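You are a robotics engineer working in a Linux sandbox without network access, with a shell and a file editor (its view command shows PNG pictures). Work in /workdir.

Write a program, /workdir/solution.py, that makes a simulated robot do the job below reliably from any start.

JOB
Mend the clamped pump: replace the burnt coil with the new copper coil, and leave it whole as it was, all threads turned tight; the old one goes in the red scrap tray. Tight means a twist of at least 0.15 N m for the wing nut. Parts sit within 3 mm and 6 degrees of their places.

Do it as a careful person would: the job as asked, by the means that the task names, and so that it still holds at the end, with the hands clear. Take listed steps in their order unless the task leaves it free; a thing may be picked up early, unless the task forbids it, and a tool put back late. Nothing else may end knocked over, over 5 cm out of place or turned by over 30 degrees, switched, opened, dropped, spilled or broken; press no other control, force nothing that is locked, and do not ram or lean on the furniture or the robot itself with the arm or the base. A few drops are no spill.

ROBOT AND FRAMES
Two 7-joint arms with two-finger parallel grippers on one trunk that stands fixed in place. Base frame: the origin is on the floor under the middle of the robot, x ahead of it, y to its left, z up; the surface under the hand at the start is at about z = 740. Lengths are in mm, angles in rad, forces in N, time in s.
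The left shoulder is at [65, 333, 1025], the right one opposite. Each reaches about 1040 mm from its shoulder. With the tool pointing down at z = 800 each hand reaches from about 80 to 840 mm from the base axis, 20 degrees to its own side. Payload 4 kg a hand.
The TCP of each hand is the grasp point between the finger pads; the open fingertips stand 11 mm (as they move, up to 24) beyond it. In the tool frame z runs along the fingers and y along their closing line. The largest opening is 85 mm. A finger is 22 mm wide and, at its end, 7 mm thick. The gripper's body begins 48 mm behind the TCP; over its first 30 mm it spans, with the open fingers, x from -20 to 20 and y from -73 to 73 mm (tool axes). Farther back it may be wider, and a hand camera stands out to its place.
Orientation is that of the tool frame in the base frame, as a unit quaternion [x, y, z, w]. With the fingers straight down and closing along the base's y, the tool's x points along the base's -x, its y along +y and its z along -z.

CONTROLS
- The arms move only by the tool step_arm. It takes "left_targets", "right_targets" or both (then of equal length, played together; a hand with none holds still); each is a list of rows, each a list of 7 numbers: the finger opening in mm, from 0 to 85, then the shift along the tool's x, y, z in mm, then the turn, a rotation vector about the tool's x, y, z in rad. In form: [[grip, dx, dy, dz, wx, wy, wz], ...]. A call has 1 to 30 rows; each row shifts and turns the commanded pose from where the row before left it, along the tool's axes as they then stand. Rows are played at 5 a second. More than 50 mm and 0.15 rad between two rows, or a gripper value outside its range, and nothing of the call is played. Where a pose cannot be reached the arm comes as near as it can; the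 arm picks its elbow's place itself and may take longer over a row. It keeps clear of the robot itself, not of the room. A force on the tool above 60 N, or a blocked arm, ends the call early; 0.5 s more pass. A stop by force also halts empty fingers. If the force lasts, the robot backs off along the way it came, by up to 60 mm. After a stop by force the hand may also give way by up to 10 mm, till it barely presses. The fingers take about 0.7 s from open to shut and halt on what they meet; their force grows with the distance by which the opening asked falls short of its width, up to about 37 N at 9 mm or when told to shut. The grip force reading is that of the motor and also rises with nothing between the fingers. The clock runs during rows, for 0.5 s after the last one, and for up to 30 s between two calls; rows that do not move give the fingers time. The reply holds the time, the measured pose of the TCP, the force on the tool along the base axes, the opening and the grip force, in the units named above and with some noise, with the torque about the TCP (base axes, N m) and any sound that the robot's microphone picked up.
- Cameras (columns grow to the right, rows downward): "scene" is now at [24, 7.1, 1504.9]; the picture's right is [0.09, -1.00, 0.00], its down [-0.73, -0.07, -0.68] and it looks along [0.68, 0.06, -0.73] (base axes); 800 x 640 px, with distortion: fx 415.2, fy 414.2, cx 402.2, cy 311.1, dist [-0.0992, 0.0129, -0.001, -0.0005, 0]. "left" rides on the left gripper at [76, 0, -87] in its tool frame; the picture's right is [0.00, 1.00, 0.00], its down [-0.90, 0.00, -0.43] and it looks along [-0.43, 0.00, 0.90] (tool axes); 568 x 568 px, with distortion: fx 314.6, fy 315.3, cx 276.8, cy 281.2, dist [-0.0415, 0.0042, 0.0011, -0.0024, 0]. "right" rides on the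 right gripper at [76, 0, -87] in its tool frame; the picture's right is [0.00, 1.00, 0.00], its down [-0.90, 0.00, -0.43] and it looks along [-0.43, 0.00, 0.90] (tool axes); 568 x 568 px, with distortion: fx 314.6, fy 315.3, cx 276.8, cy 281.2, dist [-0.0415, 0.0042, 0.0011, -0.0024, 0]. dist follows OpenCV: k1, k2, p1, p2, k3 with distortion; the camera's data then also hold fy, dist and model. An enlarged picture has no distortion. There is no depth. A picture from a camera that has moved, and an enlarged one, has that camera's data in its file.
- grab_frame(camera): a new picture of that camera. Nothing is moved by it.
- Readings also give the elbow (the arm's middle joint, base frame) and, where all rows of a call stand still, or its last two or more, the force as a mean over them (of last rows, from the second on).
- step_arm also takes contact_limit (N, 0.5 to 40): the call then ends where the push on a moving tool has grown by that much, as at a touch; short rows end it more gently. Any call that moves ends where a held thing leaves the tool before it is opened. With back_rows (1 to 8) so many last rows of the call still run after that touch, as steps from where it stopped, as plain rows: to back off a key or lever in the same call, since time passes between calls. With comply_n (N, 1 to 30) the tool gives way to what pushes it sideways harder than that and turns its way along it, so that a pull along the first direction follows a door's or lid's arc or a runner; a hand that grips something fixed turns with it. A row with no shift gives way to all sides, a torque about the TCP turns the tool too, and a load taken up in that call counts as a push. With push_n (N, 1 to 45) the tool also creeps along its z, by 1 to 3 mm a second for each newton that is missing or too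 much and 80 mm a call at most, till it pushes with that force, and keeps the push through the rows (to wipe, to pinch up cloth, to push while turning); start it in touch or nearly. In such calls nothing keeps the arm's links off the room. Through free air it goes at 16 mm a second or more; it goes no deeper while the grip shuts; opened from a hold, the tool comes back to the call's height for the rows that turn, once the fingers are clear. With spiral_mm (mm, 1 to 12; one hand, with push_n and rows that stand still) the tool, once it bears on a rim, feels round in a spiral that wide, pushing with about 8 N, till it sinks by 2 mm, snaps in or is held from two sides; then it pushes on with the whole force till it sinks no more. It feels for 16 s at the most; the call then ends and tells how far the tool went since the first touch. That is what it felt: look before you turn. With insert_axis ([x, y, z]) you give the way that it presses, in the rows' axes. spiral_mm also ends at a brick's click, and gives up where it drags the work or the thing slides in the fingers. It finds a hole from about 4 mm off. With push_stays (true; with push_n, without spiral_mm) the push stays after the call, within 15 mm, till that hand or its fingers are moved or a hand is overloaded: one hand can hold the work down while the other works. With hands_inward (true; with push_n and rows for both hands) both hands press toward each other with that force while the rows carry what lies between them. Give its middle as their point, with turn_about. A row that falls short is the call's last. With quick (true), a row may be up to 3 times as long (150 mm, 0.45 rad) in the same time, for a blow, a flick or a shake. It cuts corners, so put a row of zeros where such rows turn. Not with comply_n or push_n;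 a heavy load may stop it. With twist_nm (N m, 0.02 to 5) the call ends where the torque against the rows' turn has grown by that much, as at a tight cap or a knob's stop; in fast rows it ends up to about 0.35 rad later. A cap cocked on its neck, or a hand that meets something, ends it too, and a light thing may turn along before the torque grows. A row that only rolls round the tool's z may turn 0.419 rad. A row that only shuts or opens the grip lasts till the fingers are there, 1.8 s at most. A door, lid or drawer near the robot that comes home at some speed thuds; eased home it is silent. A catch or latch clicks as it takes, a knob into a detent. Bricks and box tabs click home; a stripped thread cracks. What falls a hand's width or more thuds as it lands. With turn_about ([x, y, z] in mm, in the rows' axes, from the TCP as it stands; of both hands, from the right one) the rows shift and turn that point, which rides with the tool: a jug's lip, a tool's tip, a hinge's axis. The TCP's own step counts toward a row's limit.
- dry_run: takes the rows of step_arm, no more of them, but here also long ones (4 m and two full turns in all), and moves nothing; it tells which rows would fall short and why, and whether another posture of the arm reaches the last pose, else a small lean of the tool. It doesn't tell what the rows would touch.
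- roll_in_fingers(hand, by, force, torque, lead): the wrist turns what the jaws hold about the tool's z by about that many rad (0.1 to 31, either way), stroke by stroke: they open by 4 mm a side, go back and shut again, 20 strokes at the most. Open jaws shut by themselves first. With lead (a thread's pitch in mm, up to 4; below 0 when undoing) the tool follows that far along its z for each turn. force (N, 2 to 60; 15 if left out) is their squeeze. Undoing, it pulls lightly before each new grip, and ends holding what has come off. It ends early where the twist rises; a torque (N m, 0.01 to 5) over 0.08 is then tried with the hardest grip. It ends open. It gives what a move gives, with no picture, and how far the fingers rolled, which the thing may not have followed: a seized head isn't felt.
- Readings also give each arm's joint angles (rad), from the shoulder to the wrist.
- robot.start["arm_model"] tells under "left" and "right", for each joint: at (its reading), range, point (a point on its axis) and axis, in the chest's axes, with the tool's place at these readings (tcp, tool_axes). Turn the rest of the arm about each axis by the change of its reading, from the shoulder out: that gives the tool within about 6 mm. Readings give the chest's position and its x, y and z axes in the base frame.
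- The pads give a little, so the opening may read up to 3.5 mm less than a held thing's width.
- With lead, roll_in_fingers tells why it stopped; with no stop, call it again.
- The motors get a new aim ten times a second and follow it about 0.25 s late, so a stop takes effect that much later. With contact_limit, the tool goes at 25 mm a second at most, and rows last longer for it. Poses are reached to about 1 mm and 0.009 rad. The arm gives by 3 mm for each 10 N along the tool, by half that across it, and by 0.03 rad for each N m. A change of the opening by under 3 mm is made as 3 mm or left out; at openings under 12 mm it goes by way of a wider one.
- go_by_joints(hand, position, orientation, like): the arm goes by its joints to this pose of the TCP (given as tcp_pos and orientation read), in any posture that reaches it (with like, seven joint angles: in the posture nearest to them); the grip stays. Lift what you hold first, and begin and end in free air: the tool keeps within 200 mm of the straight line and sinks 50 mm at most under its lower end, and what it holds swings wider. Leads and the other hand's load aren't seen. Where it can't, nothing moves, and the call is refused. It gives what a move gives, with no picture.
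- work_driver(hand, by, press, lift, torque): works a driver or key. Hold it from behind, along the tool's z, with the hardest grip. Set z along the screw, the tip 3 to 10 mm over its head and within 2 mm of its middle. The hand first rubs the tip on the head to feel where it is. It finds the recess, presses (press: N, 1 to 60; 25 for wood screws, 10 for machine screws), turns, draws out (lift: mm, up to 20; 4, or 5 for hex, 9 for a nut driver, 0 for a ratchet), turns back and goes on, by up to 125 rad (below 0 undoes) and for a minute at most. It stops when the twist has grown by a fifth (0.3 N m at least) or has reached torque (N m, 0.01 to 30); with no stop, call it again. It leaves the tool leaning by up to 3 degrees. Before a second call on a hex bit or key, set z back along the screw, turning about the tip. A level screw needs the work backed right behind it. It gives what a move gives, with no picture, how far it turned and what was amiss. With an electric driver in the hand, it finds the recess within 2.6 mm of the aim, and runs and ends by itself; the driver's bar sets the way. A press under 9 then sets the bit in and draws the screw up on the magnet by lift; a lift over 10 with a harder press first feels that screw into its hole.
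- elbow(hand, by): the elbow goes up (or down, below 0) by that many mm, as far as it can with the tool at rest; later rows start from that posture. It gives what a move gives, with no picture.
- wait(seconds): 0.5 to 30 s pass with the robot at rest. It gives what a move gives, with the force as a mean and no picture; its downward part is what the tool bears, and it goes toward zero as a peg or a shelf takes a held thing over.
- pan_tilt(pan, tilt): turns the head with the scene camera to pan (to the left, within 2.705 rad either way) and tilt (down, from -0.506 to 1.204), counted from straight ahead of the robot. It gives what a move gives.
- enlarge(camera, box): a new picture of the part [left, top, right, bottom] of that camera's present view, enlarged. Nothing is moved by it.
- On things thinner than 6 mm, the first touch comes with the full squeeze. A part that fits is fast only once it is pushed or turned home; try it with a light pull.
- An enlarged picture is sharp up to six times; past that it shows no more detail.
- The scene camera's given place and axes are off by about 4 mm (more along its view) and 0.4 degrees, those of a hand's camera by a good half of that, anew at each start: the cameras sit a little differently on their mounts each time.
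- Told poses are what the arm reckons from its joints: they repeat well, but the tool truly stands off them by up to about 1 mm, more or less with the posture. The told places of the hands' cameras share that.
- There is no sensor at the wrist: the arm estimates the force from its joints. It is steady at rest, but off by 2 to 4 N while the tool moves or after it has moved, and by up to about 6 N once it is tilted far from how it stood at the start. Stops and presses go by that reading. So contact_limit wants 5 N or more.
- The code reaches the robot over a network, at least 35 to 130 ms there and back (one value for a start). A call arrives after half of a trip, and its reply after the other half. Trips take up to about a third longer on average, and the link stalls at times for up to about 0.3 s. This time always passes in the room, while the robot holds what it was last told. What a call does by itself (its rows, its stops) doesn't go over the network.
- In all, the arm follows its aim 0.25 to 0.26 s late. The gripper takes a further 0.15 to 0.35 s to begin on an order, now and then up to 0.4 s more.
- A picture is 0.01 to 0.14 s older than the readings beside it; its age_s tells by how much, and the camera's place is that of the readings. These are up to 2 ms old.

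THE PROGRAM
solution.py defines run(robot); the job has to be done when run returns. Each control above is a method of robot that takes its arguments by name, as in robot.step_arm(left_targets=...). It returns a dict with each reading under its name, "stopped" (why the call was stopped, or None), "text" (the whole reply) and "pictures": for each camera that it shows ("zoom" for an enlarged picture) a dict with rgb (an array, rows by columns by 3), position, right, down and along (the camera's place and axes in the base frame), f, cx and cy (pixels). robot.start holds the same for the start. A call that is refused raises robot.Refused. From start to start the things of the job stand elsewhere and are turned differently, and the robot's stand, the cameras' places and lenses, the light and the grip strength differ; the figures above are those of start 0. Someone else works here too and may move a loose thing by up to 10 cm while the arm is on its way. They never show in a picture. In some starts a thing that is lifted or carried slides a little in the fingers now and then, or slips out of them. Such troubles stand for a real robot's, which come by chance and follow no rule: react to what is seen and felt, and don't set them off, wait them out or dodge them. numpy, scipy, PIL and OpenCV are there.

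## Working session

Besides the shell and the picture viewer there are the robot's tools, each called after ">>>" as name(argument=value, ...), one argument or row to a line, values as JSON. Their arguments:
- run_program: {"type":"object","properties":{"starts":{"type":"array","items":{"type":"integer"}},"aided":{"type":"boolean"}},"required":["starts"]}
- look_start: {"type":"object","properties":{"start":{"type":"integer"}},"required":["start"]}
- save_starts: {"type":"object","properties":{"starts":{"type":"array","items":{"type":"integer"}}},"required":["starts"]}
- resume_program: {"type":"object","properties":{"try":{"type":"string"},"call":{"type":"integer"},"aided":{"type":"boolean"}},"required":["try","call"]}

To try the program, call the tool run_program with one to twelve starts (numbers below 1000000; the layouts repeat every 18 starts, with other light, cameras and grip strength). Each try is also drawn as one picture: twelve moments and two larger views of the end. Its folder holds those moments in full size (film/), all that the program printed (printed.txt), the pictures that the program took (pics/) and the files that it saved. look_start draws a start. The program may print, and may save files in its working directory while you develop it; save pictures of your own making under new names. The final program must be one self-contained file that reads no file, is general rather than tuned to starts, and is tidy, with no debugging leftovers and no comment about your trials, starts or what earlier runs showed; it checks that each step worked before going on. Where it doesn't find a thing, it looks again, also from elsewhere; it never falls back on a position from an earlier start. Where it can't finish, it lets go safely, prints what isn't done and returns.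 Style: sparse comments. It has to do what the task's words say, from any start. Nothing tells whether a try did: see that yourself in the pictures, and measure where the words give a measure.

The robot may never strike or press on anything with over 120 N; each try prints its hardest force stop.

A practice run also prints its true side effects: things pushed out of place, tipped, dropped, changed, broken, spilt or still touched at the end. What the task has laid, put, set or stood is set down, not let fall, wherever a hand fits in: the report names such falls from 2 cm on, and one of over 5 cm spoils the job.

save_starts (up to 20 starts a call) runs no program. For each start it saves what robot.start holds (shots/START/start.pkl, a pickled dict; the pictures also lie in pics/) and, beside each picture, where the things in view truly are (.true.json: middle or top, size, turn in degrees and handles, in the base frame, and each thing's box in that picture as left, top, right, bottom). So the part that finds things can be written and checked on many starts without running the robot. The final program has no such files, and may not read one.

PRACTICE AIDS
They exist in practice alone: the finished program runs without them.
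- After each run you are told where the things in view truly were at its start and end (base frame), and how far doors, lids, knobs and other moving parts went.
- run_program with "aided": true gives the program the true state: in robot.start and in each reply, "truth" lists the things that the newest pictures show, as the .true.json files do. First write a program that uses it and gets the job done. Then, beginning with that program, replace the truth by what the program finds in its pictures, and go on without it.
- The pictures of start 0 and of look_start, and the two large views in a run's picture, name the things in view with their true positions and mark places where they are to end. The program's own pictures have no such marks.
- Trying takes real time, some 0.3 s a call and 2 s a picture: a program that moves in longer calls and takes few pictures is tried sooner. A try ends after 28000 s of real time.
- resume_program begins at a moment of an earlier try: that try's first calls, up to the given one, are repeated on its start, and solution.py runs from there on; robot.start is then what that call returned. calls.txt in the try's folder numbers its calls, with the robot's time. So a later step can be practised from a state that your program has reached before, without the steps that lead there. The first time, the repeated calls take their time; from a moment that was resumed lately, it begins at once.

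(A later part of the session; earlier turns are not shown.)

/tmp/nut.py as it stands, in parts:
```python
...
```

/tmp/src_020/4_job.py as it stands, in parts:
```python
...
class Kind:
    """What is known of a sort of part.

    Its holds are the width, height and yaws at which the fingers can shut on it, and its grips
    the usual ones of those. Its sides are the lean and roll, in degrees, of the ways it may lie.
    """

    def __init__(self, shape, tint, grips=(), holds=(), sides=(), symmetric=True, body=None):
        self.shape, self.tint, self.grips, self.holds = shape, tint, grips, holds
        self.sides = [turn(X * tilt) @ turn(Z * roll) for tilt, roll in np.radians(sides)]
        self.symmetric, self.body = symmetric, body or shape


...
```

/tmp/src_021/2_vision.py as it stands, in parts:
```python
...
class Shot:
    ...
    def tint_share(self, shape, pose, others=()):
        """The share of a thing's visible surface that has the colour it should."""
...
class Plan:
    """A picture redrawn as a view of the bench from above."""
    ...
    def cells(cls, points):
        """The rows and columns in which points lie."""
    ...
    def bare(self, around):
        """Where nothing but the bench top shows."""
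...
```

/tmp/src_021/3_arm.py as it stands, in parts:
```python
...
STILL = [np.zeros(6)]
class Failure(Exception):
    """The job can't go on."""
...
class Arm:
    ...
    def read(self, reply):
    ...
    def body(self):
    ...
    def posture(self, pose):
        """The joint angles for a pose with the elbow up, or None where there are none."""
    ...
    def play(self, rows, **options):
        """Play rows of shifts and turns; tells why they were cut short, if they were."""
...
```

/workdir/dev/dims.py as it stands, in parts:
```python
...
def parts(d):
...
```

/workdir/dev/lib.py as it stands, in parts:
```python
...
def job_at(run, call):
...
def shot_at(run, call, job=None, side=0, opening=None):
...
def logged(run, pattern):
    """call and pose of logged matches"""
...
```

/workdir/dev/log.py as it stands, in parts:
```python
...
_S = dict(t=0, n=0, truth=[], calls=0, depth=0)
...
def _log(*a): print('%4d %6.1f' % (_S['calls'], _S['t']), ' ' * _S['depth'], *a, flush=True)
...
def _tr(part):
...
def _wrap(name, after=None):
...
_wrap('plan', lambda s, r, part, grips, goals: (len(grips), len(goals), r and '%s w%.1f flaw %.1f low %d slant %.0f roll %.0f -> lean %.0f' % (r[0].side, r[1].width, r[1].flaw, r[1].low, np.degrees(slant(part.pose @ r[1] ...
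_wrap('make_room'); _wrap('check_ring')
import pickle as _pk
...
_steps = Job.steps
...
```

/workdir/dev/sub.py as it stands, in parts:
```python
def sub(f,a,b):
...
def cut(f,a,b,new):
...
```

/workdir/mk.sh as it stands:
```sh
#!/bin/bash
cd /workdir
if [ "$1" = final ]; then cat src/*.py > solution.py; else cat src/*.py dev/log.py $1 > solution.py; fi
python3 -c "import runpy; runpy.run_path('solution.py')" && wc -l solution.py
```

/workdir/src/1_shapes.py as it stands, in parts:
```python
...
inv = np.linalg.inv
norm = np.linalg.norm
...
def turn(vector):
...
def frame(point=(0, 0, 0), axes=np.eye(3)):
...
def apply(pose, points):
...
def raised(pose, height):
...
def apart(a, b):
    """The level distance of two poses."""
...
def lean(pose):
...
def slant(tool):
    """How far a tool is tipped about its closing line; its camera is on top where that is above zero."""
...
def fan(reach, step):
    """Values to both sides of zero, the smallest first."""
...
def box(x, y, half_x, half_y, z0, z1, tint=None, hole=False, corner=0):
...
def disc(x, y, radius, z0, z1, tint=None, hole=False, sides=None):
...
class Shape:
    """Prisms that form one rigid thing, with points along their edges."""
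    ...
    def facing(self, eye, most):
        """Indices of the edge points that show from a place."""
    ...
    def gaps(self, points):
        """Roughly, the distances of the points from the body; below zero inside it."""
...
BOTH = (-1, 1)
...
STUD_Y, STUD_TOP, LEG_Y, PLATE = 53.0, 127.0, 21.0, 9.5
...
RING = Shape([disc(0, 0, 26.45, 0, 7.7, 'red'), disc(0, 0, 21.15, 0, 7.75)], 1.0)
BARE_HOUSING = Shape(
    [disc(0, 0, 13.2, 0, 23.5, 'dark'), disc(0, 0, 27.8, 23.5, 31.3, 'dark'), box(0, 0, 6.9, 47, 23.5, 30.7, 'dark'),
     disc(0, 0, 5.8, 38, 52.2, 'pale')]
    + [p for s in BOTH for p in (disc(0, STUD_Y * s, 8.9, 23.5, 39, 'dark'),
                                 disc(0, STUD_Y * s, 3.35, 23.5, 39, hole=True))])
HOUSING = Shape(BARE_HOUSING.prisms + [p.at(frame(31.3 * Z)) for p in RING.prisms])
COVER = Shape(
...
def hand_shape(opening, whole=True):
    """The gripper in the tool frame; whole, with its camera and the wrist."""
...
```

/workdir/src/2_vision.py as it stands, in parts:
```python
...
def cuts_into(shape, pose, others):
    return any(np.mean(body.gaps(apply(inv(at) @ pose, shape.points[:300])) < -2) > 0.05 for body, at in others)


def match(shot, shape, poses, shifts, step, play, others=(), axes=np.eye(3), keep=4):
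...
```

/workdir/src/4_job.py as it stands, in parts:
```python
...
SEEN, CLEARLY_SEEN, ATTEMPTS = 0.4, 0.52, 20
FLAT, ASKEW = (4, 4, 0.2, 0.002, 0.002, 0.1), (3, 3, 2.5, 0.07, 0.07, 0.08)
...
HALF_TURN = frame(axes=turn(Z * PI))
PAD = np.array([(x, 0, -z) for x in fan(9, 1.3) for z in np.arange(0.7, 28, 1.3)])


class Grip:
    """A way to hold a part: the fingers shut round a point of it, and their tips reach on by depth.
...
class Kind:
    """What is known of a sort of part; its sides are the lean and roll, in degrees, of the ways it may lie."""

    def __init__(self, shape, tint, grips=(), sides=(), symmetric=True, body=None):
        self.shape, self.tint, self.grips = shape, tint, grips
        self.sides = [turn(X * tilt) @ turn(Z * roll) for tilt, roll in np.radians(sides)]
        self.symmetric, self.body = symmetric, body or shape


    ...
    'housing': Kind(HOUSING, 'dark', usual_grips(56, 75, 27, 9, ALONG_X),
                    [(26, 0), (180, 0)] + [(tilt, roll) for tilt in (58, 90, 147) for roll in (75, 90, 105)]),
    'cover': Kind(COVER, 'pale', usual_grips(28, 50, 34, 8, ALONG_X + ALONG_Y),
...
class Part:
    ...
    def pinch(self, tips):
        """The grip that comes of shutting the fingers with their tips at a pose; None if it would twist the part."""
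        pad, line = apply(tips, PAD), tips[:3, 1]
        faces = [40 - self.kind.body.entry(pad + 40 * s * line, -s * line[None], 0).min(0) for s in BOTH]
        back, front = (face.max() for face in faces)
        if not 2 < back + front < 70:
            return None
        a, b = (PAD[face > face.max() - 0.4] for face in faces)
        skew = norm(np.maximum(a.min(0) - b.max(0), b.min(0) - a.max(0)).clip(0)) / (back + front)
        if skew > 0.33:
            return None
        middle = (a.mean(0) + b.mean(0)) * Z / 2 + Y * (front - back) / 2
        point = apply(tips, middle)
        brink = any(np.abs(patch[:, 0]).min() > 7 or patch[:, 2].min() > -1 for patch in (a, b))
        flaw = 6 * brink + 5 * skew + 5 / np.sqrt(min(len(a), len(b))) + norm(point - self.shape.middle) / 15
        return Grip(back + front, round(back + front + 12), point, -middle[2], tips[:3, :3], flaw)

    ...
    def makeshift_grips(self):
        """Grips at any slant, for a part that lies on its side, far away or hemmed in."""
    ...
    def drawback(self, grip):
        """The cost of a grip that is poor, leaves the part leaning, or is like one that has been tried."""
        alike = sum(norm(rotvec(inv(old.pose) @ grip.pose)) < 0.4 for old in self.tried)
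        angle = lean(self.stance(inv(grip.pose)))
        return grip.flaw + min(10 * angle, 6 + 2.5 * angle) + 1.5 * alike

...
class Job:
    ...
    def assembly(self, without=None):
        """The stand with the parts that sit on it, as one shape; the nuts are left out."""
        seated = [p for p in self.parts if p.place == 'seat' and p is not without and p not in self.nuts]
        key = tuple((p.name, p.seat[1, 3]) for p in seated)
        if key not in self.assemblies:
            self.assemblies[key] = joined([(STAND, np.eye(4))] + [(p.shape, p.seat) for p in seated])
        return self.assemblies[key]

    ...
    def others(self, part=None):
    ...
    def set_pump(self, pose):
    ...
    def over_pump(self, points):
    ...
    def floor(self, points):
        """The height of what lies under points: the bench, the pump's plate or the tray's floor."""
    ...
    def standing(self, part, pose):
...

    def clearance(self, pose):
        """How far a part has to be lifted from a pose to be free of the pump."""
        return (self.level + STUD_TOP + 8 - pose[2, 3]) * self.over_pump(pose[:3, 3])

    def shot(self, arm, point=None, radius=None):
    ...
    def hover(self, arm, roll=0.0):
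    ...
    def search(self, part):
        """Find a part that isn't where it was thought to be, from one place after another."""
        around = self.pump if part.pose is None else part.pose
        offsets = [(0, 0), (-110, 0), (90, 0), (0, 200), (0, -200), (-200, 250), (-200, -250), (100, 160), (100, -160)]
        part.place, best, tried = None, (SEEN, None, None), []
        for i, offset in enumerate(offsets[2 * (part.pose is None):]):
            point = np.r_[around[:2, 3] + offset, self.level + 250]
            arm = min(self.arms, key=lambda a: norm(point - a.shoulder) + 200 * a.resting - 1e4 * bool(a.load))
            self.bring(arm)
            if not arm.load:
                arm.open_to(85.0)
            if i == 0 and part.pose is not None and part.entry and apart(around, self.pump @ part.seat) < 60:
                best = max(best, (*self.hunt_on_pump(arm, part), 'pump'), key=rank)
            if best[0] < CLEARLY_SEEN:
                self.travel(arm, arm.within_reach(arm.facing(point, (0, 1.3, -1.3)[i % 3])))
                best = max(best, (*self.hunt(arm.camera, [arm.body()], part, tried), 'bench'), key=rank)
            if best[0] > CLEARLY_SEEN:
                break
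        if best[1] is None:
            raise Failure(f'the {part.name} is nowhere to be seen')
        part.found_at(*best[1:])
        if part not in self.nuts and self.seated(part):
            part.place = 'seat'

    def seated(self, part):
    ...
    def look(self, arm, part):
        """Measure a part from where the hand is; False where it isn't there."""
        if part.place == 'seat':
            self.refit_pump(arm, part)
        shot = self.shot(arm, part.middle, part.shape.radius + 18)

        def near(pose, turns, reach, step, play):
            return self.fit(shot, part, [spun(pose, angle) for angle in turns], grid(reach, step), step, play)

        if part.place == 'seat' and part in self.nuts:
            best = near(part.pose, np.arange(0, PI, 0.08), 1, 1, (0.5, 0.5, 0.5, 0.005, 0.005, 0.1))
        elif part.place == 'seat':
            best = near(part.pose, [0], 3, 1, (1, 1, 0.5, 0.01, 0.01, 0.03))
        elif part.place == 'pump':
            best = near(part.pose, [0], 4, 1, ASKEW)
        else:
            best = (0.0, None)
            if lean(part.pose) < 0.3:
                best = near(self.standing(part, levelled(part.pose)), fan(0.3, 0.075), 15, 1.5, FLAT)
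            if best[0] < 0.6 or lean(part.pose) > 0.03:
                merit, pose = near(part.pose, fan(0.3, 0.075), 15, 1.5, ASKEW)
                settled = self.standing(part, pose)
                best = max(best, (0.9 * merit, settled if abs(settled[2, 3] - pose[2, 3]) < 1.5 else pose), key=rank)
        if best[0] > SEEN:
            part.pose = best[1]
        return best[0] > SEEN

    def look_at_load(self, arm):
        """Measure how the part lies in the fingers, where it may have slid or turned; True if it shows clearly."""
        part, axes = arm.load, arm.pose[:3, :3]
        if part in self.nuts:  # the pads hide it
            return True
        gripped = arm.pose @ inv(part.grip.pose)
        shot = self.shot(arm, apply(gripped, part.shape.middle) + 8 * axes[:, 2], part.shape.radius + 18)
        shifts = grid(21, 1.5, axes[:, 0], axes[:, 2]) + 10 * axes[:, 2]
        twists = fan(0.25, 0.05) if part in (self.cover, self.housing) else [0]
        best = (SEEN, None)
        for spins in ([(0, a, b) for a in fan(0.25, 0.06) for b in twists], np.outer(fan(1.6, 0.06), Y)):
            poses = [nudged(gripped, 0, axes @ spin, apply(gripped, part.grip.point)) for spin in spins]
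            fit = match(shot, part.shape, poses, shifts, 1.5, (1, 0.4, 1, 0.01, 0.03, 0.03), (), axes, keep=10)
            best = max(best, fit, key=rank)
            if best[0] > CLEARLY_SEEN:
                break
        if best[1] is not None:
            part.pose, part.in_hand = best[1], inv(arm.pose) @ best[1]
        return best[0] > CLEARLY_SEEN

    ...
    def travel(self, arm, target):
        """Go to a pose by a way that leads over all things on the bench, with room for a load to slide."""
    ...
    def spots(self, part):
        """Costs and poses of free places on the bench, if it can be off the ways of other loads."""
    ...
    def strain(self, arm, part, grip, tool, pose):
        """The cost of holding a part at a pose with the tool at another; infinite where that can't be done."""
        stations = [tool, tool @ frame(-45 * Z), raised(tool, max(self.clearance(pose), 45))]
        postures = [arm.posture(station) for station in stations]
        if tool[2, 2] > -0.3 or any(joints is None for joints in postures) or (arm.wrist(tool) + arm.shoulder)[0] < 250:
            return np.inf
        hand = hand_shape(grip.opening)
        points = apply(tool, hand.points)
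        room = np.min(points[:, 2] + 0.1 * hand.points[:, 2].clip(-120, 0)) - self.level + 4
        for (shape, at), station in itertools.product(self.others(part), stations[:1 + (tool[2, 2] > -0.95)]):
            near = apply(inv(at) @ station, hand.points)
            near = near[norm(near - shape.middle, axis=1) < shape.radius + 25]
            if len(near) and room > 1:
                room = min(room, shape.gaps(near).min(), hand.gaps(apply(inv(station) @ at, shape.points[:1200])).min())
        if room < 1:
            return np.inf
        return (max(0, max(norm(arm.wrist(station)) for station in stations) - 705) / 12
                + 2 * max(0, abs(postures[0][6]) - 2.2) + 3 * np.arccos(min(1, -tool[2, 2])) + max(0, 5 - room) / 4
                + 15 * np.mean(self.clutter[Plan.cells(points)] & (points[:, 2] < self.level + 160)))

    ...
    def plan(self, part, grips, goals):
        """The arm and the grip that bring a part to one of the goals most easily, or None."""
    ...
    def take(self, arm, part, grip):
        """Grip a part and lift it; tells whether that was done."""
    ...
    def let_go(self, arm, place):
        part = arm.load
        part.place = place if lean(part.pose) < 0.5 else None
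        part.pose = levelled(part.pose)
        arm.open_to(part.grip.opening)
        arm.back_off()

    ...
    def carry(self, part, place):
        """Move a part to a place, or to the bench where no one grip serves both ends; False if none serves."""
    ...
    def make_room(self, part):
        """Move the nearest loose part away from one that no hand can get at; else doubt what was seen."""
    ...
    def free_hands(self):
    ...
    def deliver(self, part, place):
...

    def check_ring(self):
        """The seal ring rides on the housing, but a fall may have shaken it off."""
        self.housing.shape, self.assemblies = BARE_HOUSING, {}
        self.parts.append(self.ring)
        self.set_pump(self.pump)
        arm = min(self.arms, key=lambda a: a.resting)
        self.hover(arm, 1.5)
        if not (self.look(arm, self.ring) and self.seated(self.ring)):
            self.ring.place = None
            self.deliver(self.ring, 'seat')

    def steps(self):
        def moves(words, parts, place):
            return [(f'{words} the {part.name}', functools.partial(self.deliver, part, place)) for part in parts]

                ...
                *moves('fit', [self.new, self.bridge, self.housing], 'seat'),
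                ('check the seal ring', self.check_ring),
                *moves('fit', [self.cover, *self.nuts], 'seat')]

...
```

```bash
cd /workdir && python3 - <<'E'
exec(open('/workdir/dev/sub.py').read())
sub(4, """PAD = np.array([(x, 0, -z) for x in fan(9, 1.3) for z in np.arange(0.7, 28, 1.3)])
""", """PAD = np.array([(x, 0, -z) for x in fan(12.5, 1.25) for z in np.r_[-1:3:0.7, 3.5:28:1.3]])
PAD_CORE = (np.abs(PAD[:, 0]) < 9.5) & (PAD[:, 2] < -1)
""")
cut(4, """        back, front = (face.max() for face in faces)""", """        return Grip(back + front""", """        back, front = (face[PAD_CORE].max() for face in faces)
        if not 2 < back + front < 70:
            return None
        a, b = (PAD[PAD_CORE & (face > face[PAD_CORE].max() - 0.4)] for face in faces)
        skew = norm(np.maximum(a.min(0) - b.max(0), b.min(0) - a.max(0)).clip(0)) / (back + front)
        brink = faces[0].max() + faces[1].max() - back - front
        if skew > 0.33 or brink > 3:
            return None
        middle = (a.mean(0) + b.mean(0)) * Z / 2 + Y * (front - back) / 2
        point = apply(tips, middle)
        flaw = 4 * brink + 5 * skew + 5 / np.sqrt(min(len(a), len(b))) + norm(point - self.shape.middle) / 15
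""")
sub(4, """        return grip.flaw + min(10 * angle, 6 + 2.5 * angle) + 1.5 * alike""", """        return grip.flaw + 3 * angle + 7 * (angle > self.kind.steady) + 1.5 * alike""")
sub(4, """    \"\"\"What is known of a sort of part; its sides are the lean and roll, in degrees, of the ways it may lie.\"\"\"

    def __init__(self, shape, tint, grips=(), sides=(), symmetric=True, body=None):
        self.shape, self.tint, self.grips = shape, tint, grips
""", """    \"\"\"What is known of a sort of part.

    Its sides are the lean and roll, in degrees, of the ways it may lie; from a lean below steady it rights itself.
    \"\"\"

    def __init__(self, shape, tint, grips=(), sides=(), symmetric=True, body=None, steady=0.5):
        self.shape, self.tint, self.grips, self.steady = shape, tint, grips, steady
""")
sub(4, """for roll in (75, 90, 105)]),""", """for roll in (75, 90, 105)],
                    steady=0.25),""")
sub(4, """        part.place = place if lean(part.pose) < 0.5 else None""", """        part.place = place if lean(part.pose) < part.kind.steady else None""")
E
cat dev/sub.py; sed -n '/def pinch/,/def makeshift_grip(/p' src/4_job.py; python3 /tmp/nut.py
```

```text
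def sub(f,a,b):
    f='/workdir/src/'+{1:'1_shapes.py',2:'2_vision.py',3:'3_arm.py',4:'4_job.py'}[f] if isinstance(f,int) else f
    s=open(f).read(); assert s.count(a)==1,(s.count(a),a); open(f,'w').write(s.replace(a,b))
def cut(f,a,b,new):
    f='/workdir/src/'+{1:'1_shapes.py',2:'2_vision.py',3:'3_arm.py',4:'4_job.py'}[f] if isinstance(f,int) else f
    s=open(f).read(); assert s.count(a)==1,(s.count(a),a); i=s.index(a); j=s.index(b,i+1) if b else len(s); open(f,'w').write(s[:i]+new+s[j:])
    def pinch(self, tips):
        """The grip that comes of shutting the fingers with their tips at a pose; None if it would twist the part."""
        pad, line = apply(tips, PAD), tips[:3, 1]
        faces = [40 - self.kind.body.entry(pad + 40 * s * line, -s * line[None], 0).min(0) for s in BOTH]
        back, front = (face[PAD_CORE].max() for face in faces)
        if not 2 < back + front < 70:
            return None
        a, b = (PAD[PAD_CORE & (face > face[PAD_CORE].max() - 0.4)] for face in faces)
        skew = norm(np.maximum(a.min(0) - b.max(0), b.min(0) - a.max(0)).clip(0)) / (back + front)
        brink = faces[0].max() + faces[1].max() - back - front
        if skew > 0.33 or brink > 3:
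            return None
        middle = (a.mean(0) + b.mean(0)) * Z / 2 + Y * (front - back) / 2
        point = apply(tips, middle)
        flaw = 4 * brink + 5 * skew + 5 / np.sqrt(min(len(a), len(b))) + norm(point - self.shape.middle) / 15
        return Grip(back + front, round(back + front + 12), point, -middle[2], tips[:3, :3], flaw)

    def makeshift_grip(self, point, axes):
90 19.5 0 444 left w29.5 flaw 3.4 low 1 slant -14 roll -4 -> lean 17 pt [ 0.49  1.78 10.37] tips [-0.57 -2.16  9.33] h 4.5 4.3s
90 19.5 70 444 left w29.9 flaw 3.1 low 1 slant 0 roll -4 -> lean 24 pt [-0.04 -0.1   9.9 ] tips [-1.3  -4.78  9.9 ] h 1.8 3.6s
90 19.5 160 444 left w29.5 flaw 3.4 low 1 slant -14 roll -4 -> lean 17 pt [ 0.49  1.78 10.37] tips [-0.57 -2.16  9.33] h 4.5 4.5s
90 19.5 250 444 left w29.5 flaw 3.4 low 1 slant -14 roll -4 -> lean 17 pt [ 0.49  1.78 10.37] tips [-0.57 -2.16  9.33] h 4.5 3.6s
90 -19.5 0 444 left w29.0 flaw 3.6 low 1 slant -14 roll 0 -> lean 17 pt [-0.4   1.38 10.27] tips [ 1.31 -3.46  8.96] h 3.0 4.0s
90 -19.5 70 444 left w29.9 flaw 3.1 low 1 slant 0 roll 4 -> lean 24 pt [ 0.04 -0.1   9.9 ] tips [ 1.3  -4.78  9.9 ] h 1.8 3.9s
90 -19.5 160 444 left w29.3 flaw 4.0 low 1 slant 29 roll -0 -> lean 27 pt [-0.88  2.66 11.43] tips [ 0.44 -1.06  9.28] h 5.6 5.0s
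90 -19.5 250 444 left w29.4 flaw 4.3 low 1 slant 29 roll -4 -> lean 27 pt [-1.02  3.55  9.22] tips [-0.15  0.29  7.37] h 7.0 4.4s
120 0 0 440 right w29.8 flaw 2.9 low 1 slant -29 roll 0 -> lean 25 pt [0.   0.51 7.19] tips [-0.   -1.29  7.23] h 5.6 4.1s
120 0 70 440 right w29.8 flaw 2.9 low 1 slant -29 roll 0 -> lean 25 pt [0.   0.51 7.19] tips [-0.   -1.29  7.23] h 5.6 3.5s
120 0 160 440 left w29.8 flaw 2.9 low 1 slant -29 roll -0 -> lean 25 pt [-0.    0.51  7.19] tips [ 0.   -1.29  7.23] h 5.6 3.1s
120 0 250 440 right w29.8 flaw 2.9 low 1 slant -29 roll 0 -> lean 25 pt [0.   0.51 7.19] tips [-0.   -1.29  7.23] h 5.6 3.4s
180 0 0 352 left w13.5 flaw 1.1 low 1 slant -43 roll -0 -> lean 71 pt [-2.5   0.67  7.12] tips [ 0.27 -0.07 10.2 ] h 7.8 4.4s
180 0 70 352 left w13.5 flaw 1.3 low 0 slant -14 roll -0 -> lean 100 pt [ 0.22 -0.06  4.49] tips [ 2.39 -0.64 13.29] h 4.7 4.5s
180 0 160 352 left w13.5 flaw 1.4 low 0 slant -0 roll -0 -> lean 114 pt [ 0.  -0.   4.9] tips [ 0.  -0.  13.6] h 4.4 4.3s
180 0 250 352 left w13.5 flaw 1.4 low 0 slant 0 roll -0 -> lean 114 pt [ 0.  -0.   4.9] tips [ 0.  -0.  13.6] h 4.4 4.5s
44 90 0 636 left w13.5 flaw 1.3 low 0 slant 0 roll 0 -> lean 0 pt [-4.34  0.    8.55] tips [-6.95  0.    5.86] h 4.0 4.8s
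44 90 70 636 left w13.5 flaw 1.3 low 0 slant -0 roll 0 -> lean 0 pt [-4.34 -0.    8.55] tips [-6.95 -0.    5.86] h 4.0 4.4s
44 90 160 636 left w13.5 flaw 1.3 low 0 slant -0 roll 0 -> lean 0 pt [-4.34 -0.    8.55] tips [-6.95 -0.    5.86] h 4.0 5.0s
44 90 250 636 left w13.5 flaw 1.3 low 0 slant 14 roll -0 -> lean 0 pt [-3.35  0.    7.17] tips [-4.95  0.    4.36] h 4.4 5.0s
```

```bash
cd /workdir && python3 - <<'E'
exec(open('/workdir/dev/sub.py').read())
sub(2, """    return any(np.mean(body.gaps(apply(inv(at) @ pose, shape.points[:300])) < -2) > 0.05 for body, at in others)
""", """    return any(np.mean(body.gaps(apply(inv(at) @ pose, shape.points[:300])) < -2) > 0.05
               or body is shape and apart(at, pose) < 6 for body, at in others)
""")
sub(4, """                merit, pose = near(part.pose, fan(0.3, 0.075), 15, 1.5, ASKEW)
                settled = self.standing(part, pose)
                best = max(best, (0.9 * merit, settled if abs(settled[2, 3] - pose[2, 3]) < 1.5 else pose), key=rank)
""", """                merit, pose = near(part.pose, fan(0.3, 0.075), 15, 1.5, ASKEW)
                best = max(best, (0.9 * merit, self.grounded(shot, part, pose)), key=rank)
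""")
sub(4, """    def clearance(self, pose):""", """    def grounded(self, shot, part, pose):
        \"\"\"A picture tells little of distance, so a part is slid along the line of sight till it rests.\"\"\"
        points, sight = apply(pose, part.kind.body.points), apply(pose, part.shape.middle) - shot.eye
        rise = np.max(self.floor(points) - points[:, 2])
        return frame(sight * rise / sight[2]) @ pose if -70 < rise * part.shape.radius < 160 else pose

    def clearance(self, pose):""")
sub(4, """        key = tuple((p.name, p.seat[1, 3]) for p in seated)""", """        key = tuple((p.shape, p.seat[1, 3]) for p in seated)""")
sub(4, """        part.place, best, tried = None, (SEEN, None, None), []
""", """        part.place, best, tried = None, (SEEN, None, None), []
        if part is self.housing:  # a fall may have shaken the ring off
            part.shape = BARE_HOUSING
""")
sub(4, """Measure how the part lies in the fingers, where it may have slid or turned; True if it shows clearly.""", """Measure how the part lies in the fingers, where it may have slid or turned; True if it shows.""")
sub(4, """            part.pose, part.in_hand = best[1], inv(arm.pose) @ best[1]
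        return best[0] > CLEARLY_SEEN""", """            part.pose, part.in_hand = best[1], inv(arm.pose) @ best[1]
        return best[1] is not None""")
sub(4, """        hand = hand_shape(grip.opening)
        points = apply(tool, hand.points)
        room = np.min(points[:, 2] + 0.1 * hand.points[:, 2].clip(-120, 0)) - self.level + 4
        for (shape, at), station in itertools.product(self.others(part), stations[:1 + (tool[2, 2] > -0.95)]):
            near = apply(inv(at) @ station, hand.points)
            near = near[norm(near - shape.middle, axis=1) < shape.radius + 25]
            if len(near) and room > 1:
                room = min(room, shape.gaps(near).min(), hand.gaps(apply(inv(station) @ at, shape.points[:1200])).min())
""", """        hand = hand_shape(grip.opening)
        points = apply(tool, hand.points)
        room = np.min(points[:, 2] + 0.1 * hand.points[:, 2].clip(-120, 0)) - self.level + 4
        for (shape, at), back in itertools.product(self.others(part), (0, 35, 70) if tool[2, 2] > -0.95 else (0,)):
            local = inv(at) @ tool @ frame(-back * Z)
            near = apply(local, hand.points)
            near = near[norm(near - shape.middle, axis=1) < shape.radius + 25]
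            if len(near) and room > 1:
                thing = apply(inv(local), shape.points[:1200])
                room = min(room, shape.gaps(near).min(), np.min(hand.gaps(thing) + 0.3 * (thing[:, 2] + 60).clip(-50, 0)))
""")
cut(4, """    def check_ring(self):""", """    def steps(self):""", """    def check_housing(self):
        \"\"\"The impeller and the seal ring ride on the housing, but a fall may have shaken them off.\"\"\"
        self.housing.shape = BARE_HOUSING
        self.parts.append(self.ring)
        self.set_pump(self.pump)
        arm = min(self.arms, key=lambda a: a.resting)
        self.hover(arm, 1.5)
        if self.shot(arm, self.ring.middle, 40).tint_share(HUB, self.housing.pose) < 0.25:
            raise Failure('the impeller has fallen out')
        if not (self.look(arm, self.ring) and self.seated(self.ring)):
            self.ring.place = None
            self.deliver(self.ring, 'seat')

""")
sub(4, """('check the seal ring', self.check_ring)""", """('check the impeller and the seal ring', self.check_housing)""")
sub(1, """BARE_HOUSING = Shape(
    [disc(0, 0, 13.2, 0, 23.5, 'dark'), disc(0, 0, 27.8, 23.5, 31.3, 'dark'), box(0, 0, 6.9, 47, 23.5, 30.7, 'dark'),
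     disc(0, 0, 5.8, 38, 52.2, 'pale')]
    + [p for s in BOTH for p in (disc(0, STUD_Y * s, 8.9, 23.5, 39, 'dark'),
                                 disc(0, STUD_Y * s, 3.35, 23.5, 39, hole=True))])
""", """HUB = Shape([disc(0, 0, 5.8, 38, 52.2, 'pale')])
BARE_HOUSING = Shape(
    [disc(0, 0, 13.2, 0, 23.5, 'dark'), disc(0, 0, 27.8, 23.5, 31.3, 'dark'), box(0, 0, 6.9, 47, 23.5, 30.7, 'dark')]
    + [p for s in BOTH for p in (disc(0, STUD_Y * s, 8.9, 23.5, 39, 'dark'),
                                 disc(0, STUD_Y * s, 3.35, 23.5, 39, hole=True))] + HUB.prisms)
""")
sub('/workdir/dev/log.py', "_wrap('check_ring')", "_wrap('check_housing')")
E
./mk.sh dev/drop.py
cat > /tmp/c.py <<'E'
exec(open('/workdir/dev/lib.py').read())
job = job_at('023_start16', 834); nut = job.nuts[0]
grips = nut.makeshift_grips()
for g in grips:
    tool = nut.pose @ g.pose
    if abs(np.degrees(slant(tool)) - 43) < 1 and abs(tool[2, 1]) < 0.02 and g.width > 29:
        hand = hand_shape(g.opening); sh = job.assembly()
        print(g.width, tool[:3, 3], tool[:3, 2], job.strain(job.arms[0], nut, g, tool, nut.pose), [round(hand.gaps(apply(inv(tool @ frame(-b * Z)) @ job.pump, sh.points)).min()) for b in (0, 20, 45, 70)])
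        t = apply(inv(tool @ frame(-70 * Z)) @ job.pump, sh.points); print(t[hand.gaps(t).argmin()])
for run, call in (('023_start16', 632), ('022_start1', 0), ('022_start4', 0), ('021_start8', 0), ('021_start16', 0), ('021_start1', 0), ('023_start7', 0)):
    call = logged(run, 'RING')[0][0]; job = job_at(run, call)
    print(run, shot_at(run, call, job).tint_share(HUB, job.pump @ job.housing.seat))
E
python3 /tmp/c.py
```

```text
1787 solution.py
29.82923781517791 [570.33 169.15 765.1 ] [-0.22 -0.64 -0.73] inf [11, 11, 11, 5]
[-12.88 -57.34 -81.68]
30.25620068003862 [571.52 172.46 765.08] [-0.22 -0.64 -0.73] inf [10, 10, 9, 5]
[-10.29 -57.29 -79.3 ]
30.19649586007725 [572.43 174.96 765.08] [-0.22 -0.64 -0.73] inf [10, 11, 7, 6]
[ -8.34 -57.25 -77.48]
30.216035749687276 [573.49 177.88 765.08] [-0.22 -0.64 -0.73] inf [10, 13, 6, 6]
[ -6.07 -57.21 -75.37]
30.63281759944902 [568.94 169.77 765.05] [-0.05 -0.68 -0.73] 2.9971816720291233 [37, 25, 28, 35]
[  3.31 -86.09 -69.28]
30.71628350795861 [569.15 173.18 765.05] [-0.05 -0.68 -0.73] 3.0007223607059172 [37, 25, 28, 35]
[  5.82 -86.12 -66.95]
30.594267663146475 [569.38 175.74 765.06] [-0.05 -0.68 -0.73] 3.0000868263127733 [37, 25, 29, 36]
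[  7.7  -86.08 -65.19]
30.35294555801235 [566.55 170.69 765.07] [ 0.13 -0.67 -0.73] 3.202569641023845 [42, 48, 55, 61]
[  31.89 -107.41  -46.29]
29.134812155217958 [566.41 144.84 765.14] [ 0.05  0.68 -0.73] 3.0363155649490343 [61, 63, 66, 76]
[ 9.61 95.74 98.47]
29.962273171008132 [574.47 167.93 765.09] [-0.52 -0.45 -0.73] inf [-26, -19, -29, -19]
[-22.18  -2.36 -97.21]
30.100302367217374 [576.74 169.98 765.09] [-0.52 -0.45 -0.73] inf [-26, -20, -31, -19]
[-22.16  -5.04 -97.2 ]
30.62597262789579 [571.98 168.7  765.05] [-0.38 -0.56 -0.73] inf [-17, -8, -11, -11]
[-14.58 -27.14 -89.6 ]
30.576386017399706 [573.93 171.53 765.06] [-0.38 -0.56 -0.73] inf [-18, -8, -12, -10]
[-15.4  -26.37 -87.92]
30.49095076773683 [575.26 173.73 765.06] [-0.38 -0.56 -0.73] inf [-17, -10, -13, -10]
[-10.2  -27.25 -85.51]
29.89061312986141 [576.82 176.33 765.1 ] [-0.38 -0.56 -0.73] inf [-16, -11, -14, -11]
[ -8.85 -33.64 -69.07]
023_start16 0.9931350114416476
022_start1 0.9931972789115646
022_start4 0.9931192660550459
021_start8 0.9930715935334873
021_start16 0.9931506849315068
021_start1 0.9931972789115646
023_start7 0.9932432432432432
```

```bash
cd /workdir && cat > dev/gym.py <<'E'

# ==== dev: drop a part again and again beside the pump and stand it up
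def _gym(self):
    rng = np.random.default_rng(int(abs(self.robot.start['left_tcp_pos'][0]) * 10) + SEED)
    part = {'nut': self.nuts[0], 'coil': self.new, 'cover': self.cover, 'housing': self.housing, 'bridge': self.bridge}[WHAT]
    for k in range(ROUNDS):
        while True:
            choice = self.plan(part, part.kind.grips, self.spots(part))
            arm, grip = choice
            try:
                if self.take(arm, part, grip): break
            except Mishap as m:
                print('Trying again', m); self.free_hands()
                if part.place is None: self.search(part)
        for _ in range(300):
            p = self.pump[:3, 3] + (rng.uniform(-200, 20), rng.uniform(-200, 200), 0)
            tool = arm.facing(np.r_[p[:2], self.level + rng.uniform(90, 160)], rng.uniform(-2, 2)) @ frame(axes=turn(Y * rng.uniform(-0.6, 0.9)))
            if arm.posture(tool) is not None and arm.posture(raised(tool, 100)) is not None and self.strain(arm, part, grip, tool, tool @ part.in_hand) < 9 and norm(p - self.tray.pose[:3, 3]) > 110 and not self.over_pump(p) and (self.bare[Plan.cells(p)]): break
        try:
            self.travel(arm, tool)
            self.robot.step_arm(**{arm.side + '_targets': [[min(85, arm.width + 10.), 0, 0, 0, 0, 0, 0]] * 6})
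            arm.play(STILL * 4)
        except Mishap: pass
        if arm.load: part.place, arm.load = None, None
        _log('DROP', k); t0, n = _S['t'], 0
        for n in range(10):
            try:
                self.free_hands()
                if part.place is None: self.search(part)
                if part.place != 'pump' and lean(part.pose) < 0.05 and self.plan(part, part.kind.grips, self.spots(part)): break
                if not self.carry(part, 'bench'): self.make_room(part)
            except Mishap as m: print('Trying again:', m)
        part.tried.clear()
        _log('STOOD after', n, 'in %.0f s' % (_S['t'] - t0), _tr(part))
def _gsteps(self):
    all_ = _steps(self)
    return all_[:{'nut': 2, 'coil': 1, 'cover': 4, 'housing': 5, 'bridge': 6}[WHAT]] + [('gym', functools.partial(_gym, self))]
Job.steps = _gsteps
SEED, WHAT, ROUNDS = 0, 'nut', 8
E
./mk.sh dev/gym.py
```

```text
1782 solution.py
```

>>> run_program(
  starts=[2,5,8,16],
  aided=true,
)

```text
start 2: the program ran to its end; ended at 1004 s after 509 calls; force stops 0; side effects: none; picture: runs/024_start2/film.png
truly, at the start (base frame, mm): copper coil middle [668.0, 121.0, 783.0], turned -90.0 degrees; new copper coil middle [479.0, 10.0, 759.0], turned 64.0 degrees; terminal bridge middle [668.0, 100.0, 807.0], turned -90.0 degrees; rotor housing middle [668.0, 100.0, 833.0], turned -90.0 degrees; seal ring middle [668.0, 100.0, 848.0], turned -90.0 degrees; volute cover middle [654.0, 100.0, 875.0], turned -90.0 degrees; wing nut middle [668.0, 153.0, 867.0], turned -90.0 degrees; wing nut middle [668.0, 47.0, 867.0], turned -90.0 degrees; burnt coil middle [668.0, 79.0, 783.0], turned -90.0 degrees; red scrap tray top [728.0, -120.0, 744.0], turned -90.0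 degrees
truly, at the end (base frame, mm): copper coil middle [668.0, 121.0, 783.0], turned -90.0 degrees; new copper coil middle [479.0, 10.0, 759.0], turned 64.0 degrees; terminal bridge middle [668.0, 100.0, 807.0], turned -90.0 degrees; rotor housing middle [668.0, 100.0, 833.0], turned -90.0 degrees; seal ring middle [668.0, 100.0, 848.0], turned -90.0 degrees; volute cover middle [654.0, 100.0, 875.0], turned -90.0 degrees; wing nut middle [668.0, 153.0, 867.0], turned -90.0 degrees; wing nut middle [537.0, 272.0, 749.0], turned -16.0 degrees; burnt coil middle [668.0, 79.0, 783.0], turned -90.0 degrees; red scrap tray top [728.0, -120.0, 744.0], turned -90.0 degrees; thumb nut middle [576.0, 523.0, 759.0], turned -90.0 degrees; thumb nut middle [576.0, 473.0, 759.0], turned -90.0 degrees; thumb nut middle [576.0, 573.0, 759.0], turned -90.0 degrees

start 5: the program ran to its end; ended at 1416 s after 594 calls; force stops 0; side effects: none; picture: runs/024_start5/film.png
truly, at the start (base frame, mm): copper coil middle [618.0, -29.0, 783.0], turned -90.0 degrees; new copper coil middle [515.0, 75.0, 759.0], turned 54.0 degrees; terminal bridge middle [618.0, -50.0, 807.0], turned -90.0 degrees; rotor housing middle [618.0, -50.0, 833.0], turned -90.0 degrees; seal ring middle [618.0, -50.0, 848.0], turned -90.0 degrees; volute cover middle [604.0, -50.0, 875.0], turned -90.0 degrees; wing nut middle [618.0, 3.0, 867.0], turned -90.0 degrees; wing nut middle [618.0, -103.0, 867.0], turned -90.0 degrees; burnt coil middle [618.0, -71.0, 783.0], turned -90.0 degrees; red scrap tray top [498.0, -80.0, 744.0], turned -104.0 degrees; rotor middle [638.0, 260.0, 824.0], turned -90.0 degrees; thumb nut middle [526.0, 323.0, 759.0], turned -90.0 degrees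; thumb nut middle [526.0, 373.0, 759.0], turned -90.0 degrees; red scrap tray middle [498.0, -80.0, 757.0], turned -104.0 degrees; link plug middle [638.0, 315.0, 766.0], turned -90.0 degrees; spinner cap middle [581.0, 365.0, 763.0], turned -90.0 degrees
truly, at the end (base frame, mm): copper coil middle [618.0, -29.0, 783.0], turned -90.0 degrees; new copper coil middle [515.0, 75.0, 759.0], turned 54.0 degrees; terminal bridge middle [618.0, -50.0, 807.0], turned -90.0 degrees; rotor housing middle [618.0, -50.0, 833.0], turned -90.0 degrees; seal ring middle [618.0, -50.0, 848.0], turned -90.0 degrees; volute cover middle [604.0, -50.0, 875.0], turned -90.0 degrees; wing nut middle [618.0, 3.0, 867.0], turned -90.0 degrees; wing nut middle [334.0, -1.0, 749.0], turned -13.0 degrees; burnt coil middle [618.0, -71.0, 783.0], turned -90.0 degrees; red scrap tray top [497.0, -78.0, 744.0], turned -104.0 degrees; thumb nut middle [526.0, 473.0, 759.0], turned -90.0 degrees; thumb nut middle [526.0, 423.0, 759.0], turned -90.0 degrees; thumb nut middle [526.0, 373.0, 759.0], turned -90.0 degrees

start 8: the program ran to its end; ended at 1236 s after 590 calls; force stops 0; side effects: none; picture: runs/024_start8/film.png
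truly, at the start (base frame, mm): copper coil middle [618.0, 171.0, 783.0], turned -90.0 degrees; new copper coil middle [479.0, 5.0, 759.0], turned -59.0 degrees; terminal bridge middle [618.0, 150.0, 807.0], turned -90.0 degrees; rotor housing middle [618.0, 150.0, 833.0], turned -90.0 degrees; seal ring middle [618.0, 150.0, 848.0], turned -90.0 degrees; volute cover middle [604.0, 150.0, 875.0], turned -90.0 degrees; wing nut middle [618.0, 203.0, 867.0], turned -90.0 degrees; wing nut middle [618.0, 97.0, 867.0], turned -90.0 degrees; burnt coil middle [618.0, 129.0, 783.0], turned -90.0 degrees; red scrap tray top [678.0, -70.0, 744.0], turned -90.0 degrees; shop towel middle [618.0, -277.0, 759.0], its own corners [[591.0, -244.0, 741.0], [561.0, -373.0, 743.0], [695.0, -323.0, 741.0], [605.0, -174.0, 741.0]], 18% lying open; red scrap tray middle [678.0, -70.0, 757.0], turned -90.0 degrees
truly, at the end (base frame, mm): copper coil middle [618.0, 171.0, 783.0], turned -90.0 degrees; new copper coil middle [479.0, 5.0, 759.0], turned -59.0 degrees; terminal bridge middle [618.0, 150.0, 807.0], turned -90.0 degrees; rotor housing middle [618.0, 150.0, 833.0], turned -90.0 degrees; seal ring middle [618.0, 150.0, 848.0], turned -90.0 degrees; volute cover middle [604.0, 150.0, 875.0], turned -90.0 degrees; wing nut middle [618.0, 203.0, 867.0], turned -91.0 degrees; wing nut middle [715.0, -7.0, 746.0], turned 4.0 degrees; burnt coil middle [618.0, 129.0, 783.0], turned -90.0 degrees; red scrap tray top [657.0, -72.0, 744.0], turned -76.0 degrees; red scrap tray middle [657.0, -72.0, 757.0], turned -76.0 degrees; pump leaflet middle [874.0, 135.0, 873.0], turned -96.0 degrees; shop towel middle [618.0, -277.0, 759.0], its own corners [[591.0, -244.0, 741.0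], [561.0, -373.0, 743.0], [695.0, -323.0, 741.0], [605.0, -174.0, 741.0]], 18% lying open

start 16: the program ran to its end; ended at 503 s after 266 calls; force stops 0; side effects: none; picture: runs/024_start16/film.png
truly, at the start (base frame, mm): copper coil middle [718.0, 271.0, 783.0], turned -90.0 degrees; new copper coil middle [755.0, 398.0, 759.0], turned -29.0 degrees; terminal bridge middle [718.0, 250.0, 807.0], turned -90.0 degrees; rotor housing middle [718.0, 250.0, 833.0], turned -90.0 degrees; seal ring middle [718.0, 250.0, 848.0], turned -90.0 degrees; volute cover middle [704.0, 250.0, 875.0], turned -90.0 degrees; wing nut middle [718.0, 303.0, 867.0], turned -90.0 degrees; wing nut middle [718.0, 197.0, 867.0], turned -90.0 degrees; burnt coil middle [718.0, 229.0, 783.0], turned -90.0 degrees; red scrap tray top [726.0, 51.0, 744.0], turned -19.0 degrees
truly, at the end (base frame, mm): copper coil middle [718.0, 271.0, 783.0], turned -90.0 degrees; new copper coil middle [755.0, 398.0, 759.0], turned -29.0 degrees; terminal bridge middle [718.0, 250.0, 807.0], turned -90.0 degrees; rotor housing middle [718.0, 250.0, 833.0], turned -90.0 degrees; seal ring middle [718.0, 250.0, 848.0], turned -90.0 degrees; volute cover middle [704.0, 250.0, 875.0], turned -90.0 degrees; wing nut middle [718.0, 303.0, 867.0], turned -90.0 degrees; wing nut middle [553.0, 383.0, 746.0], turned -166.0 degrees; burnt coil middle [718.0, 229.0, 783.0], turned -90.0 degrees; red scrap tray top [726.0, 51.0, 744.0], turned -19.0 degrees
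```

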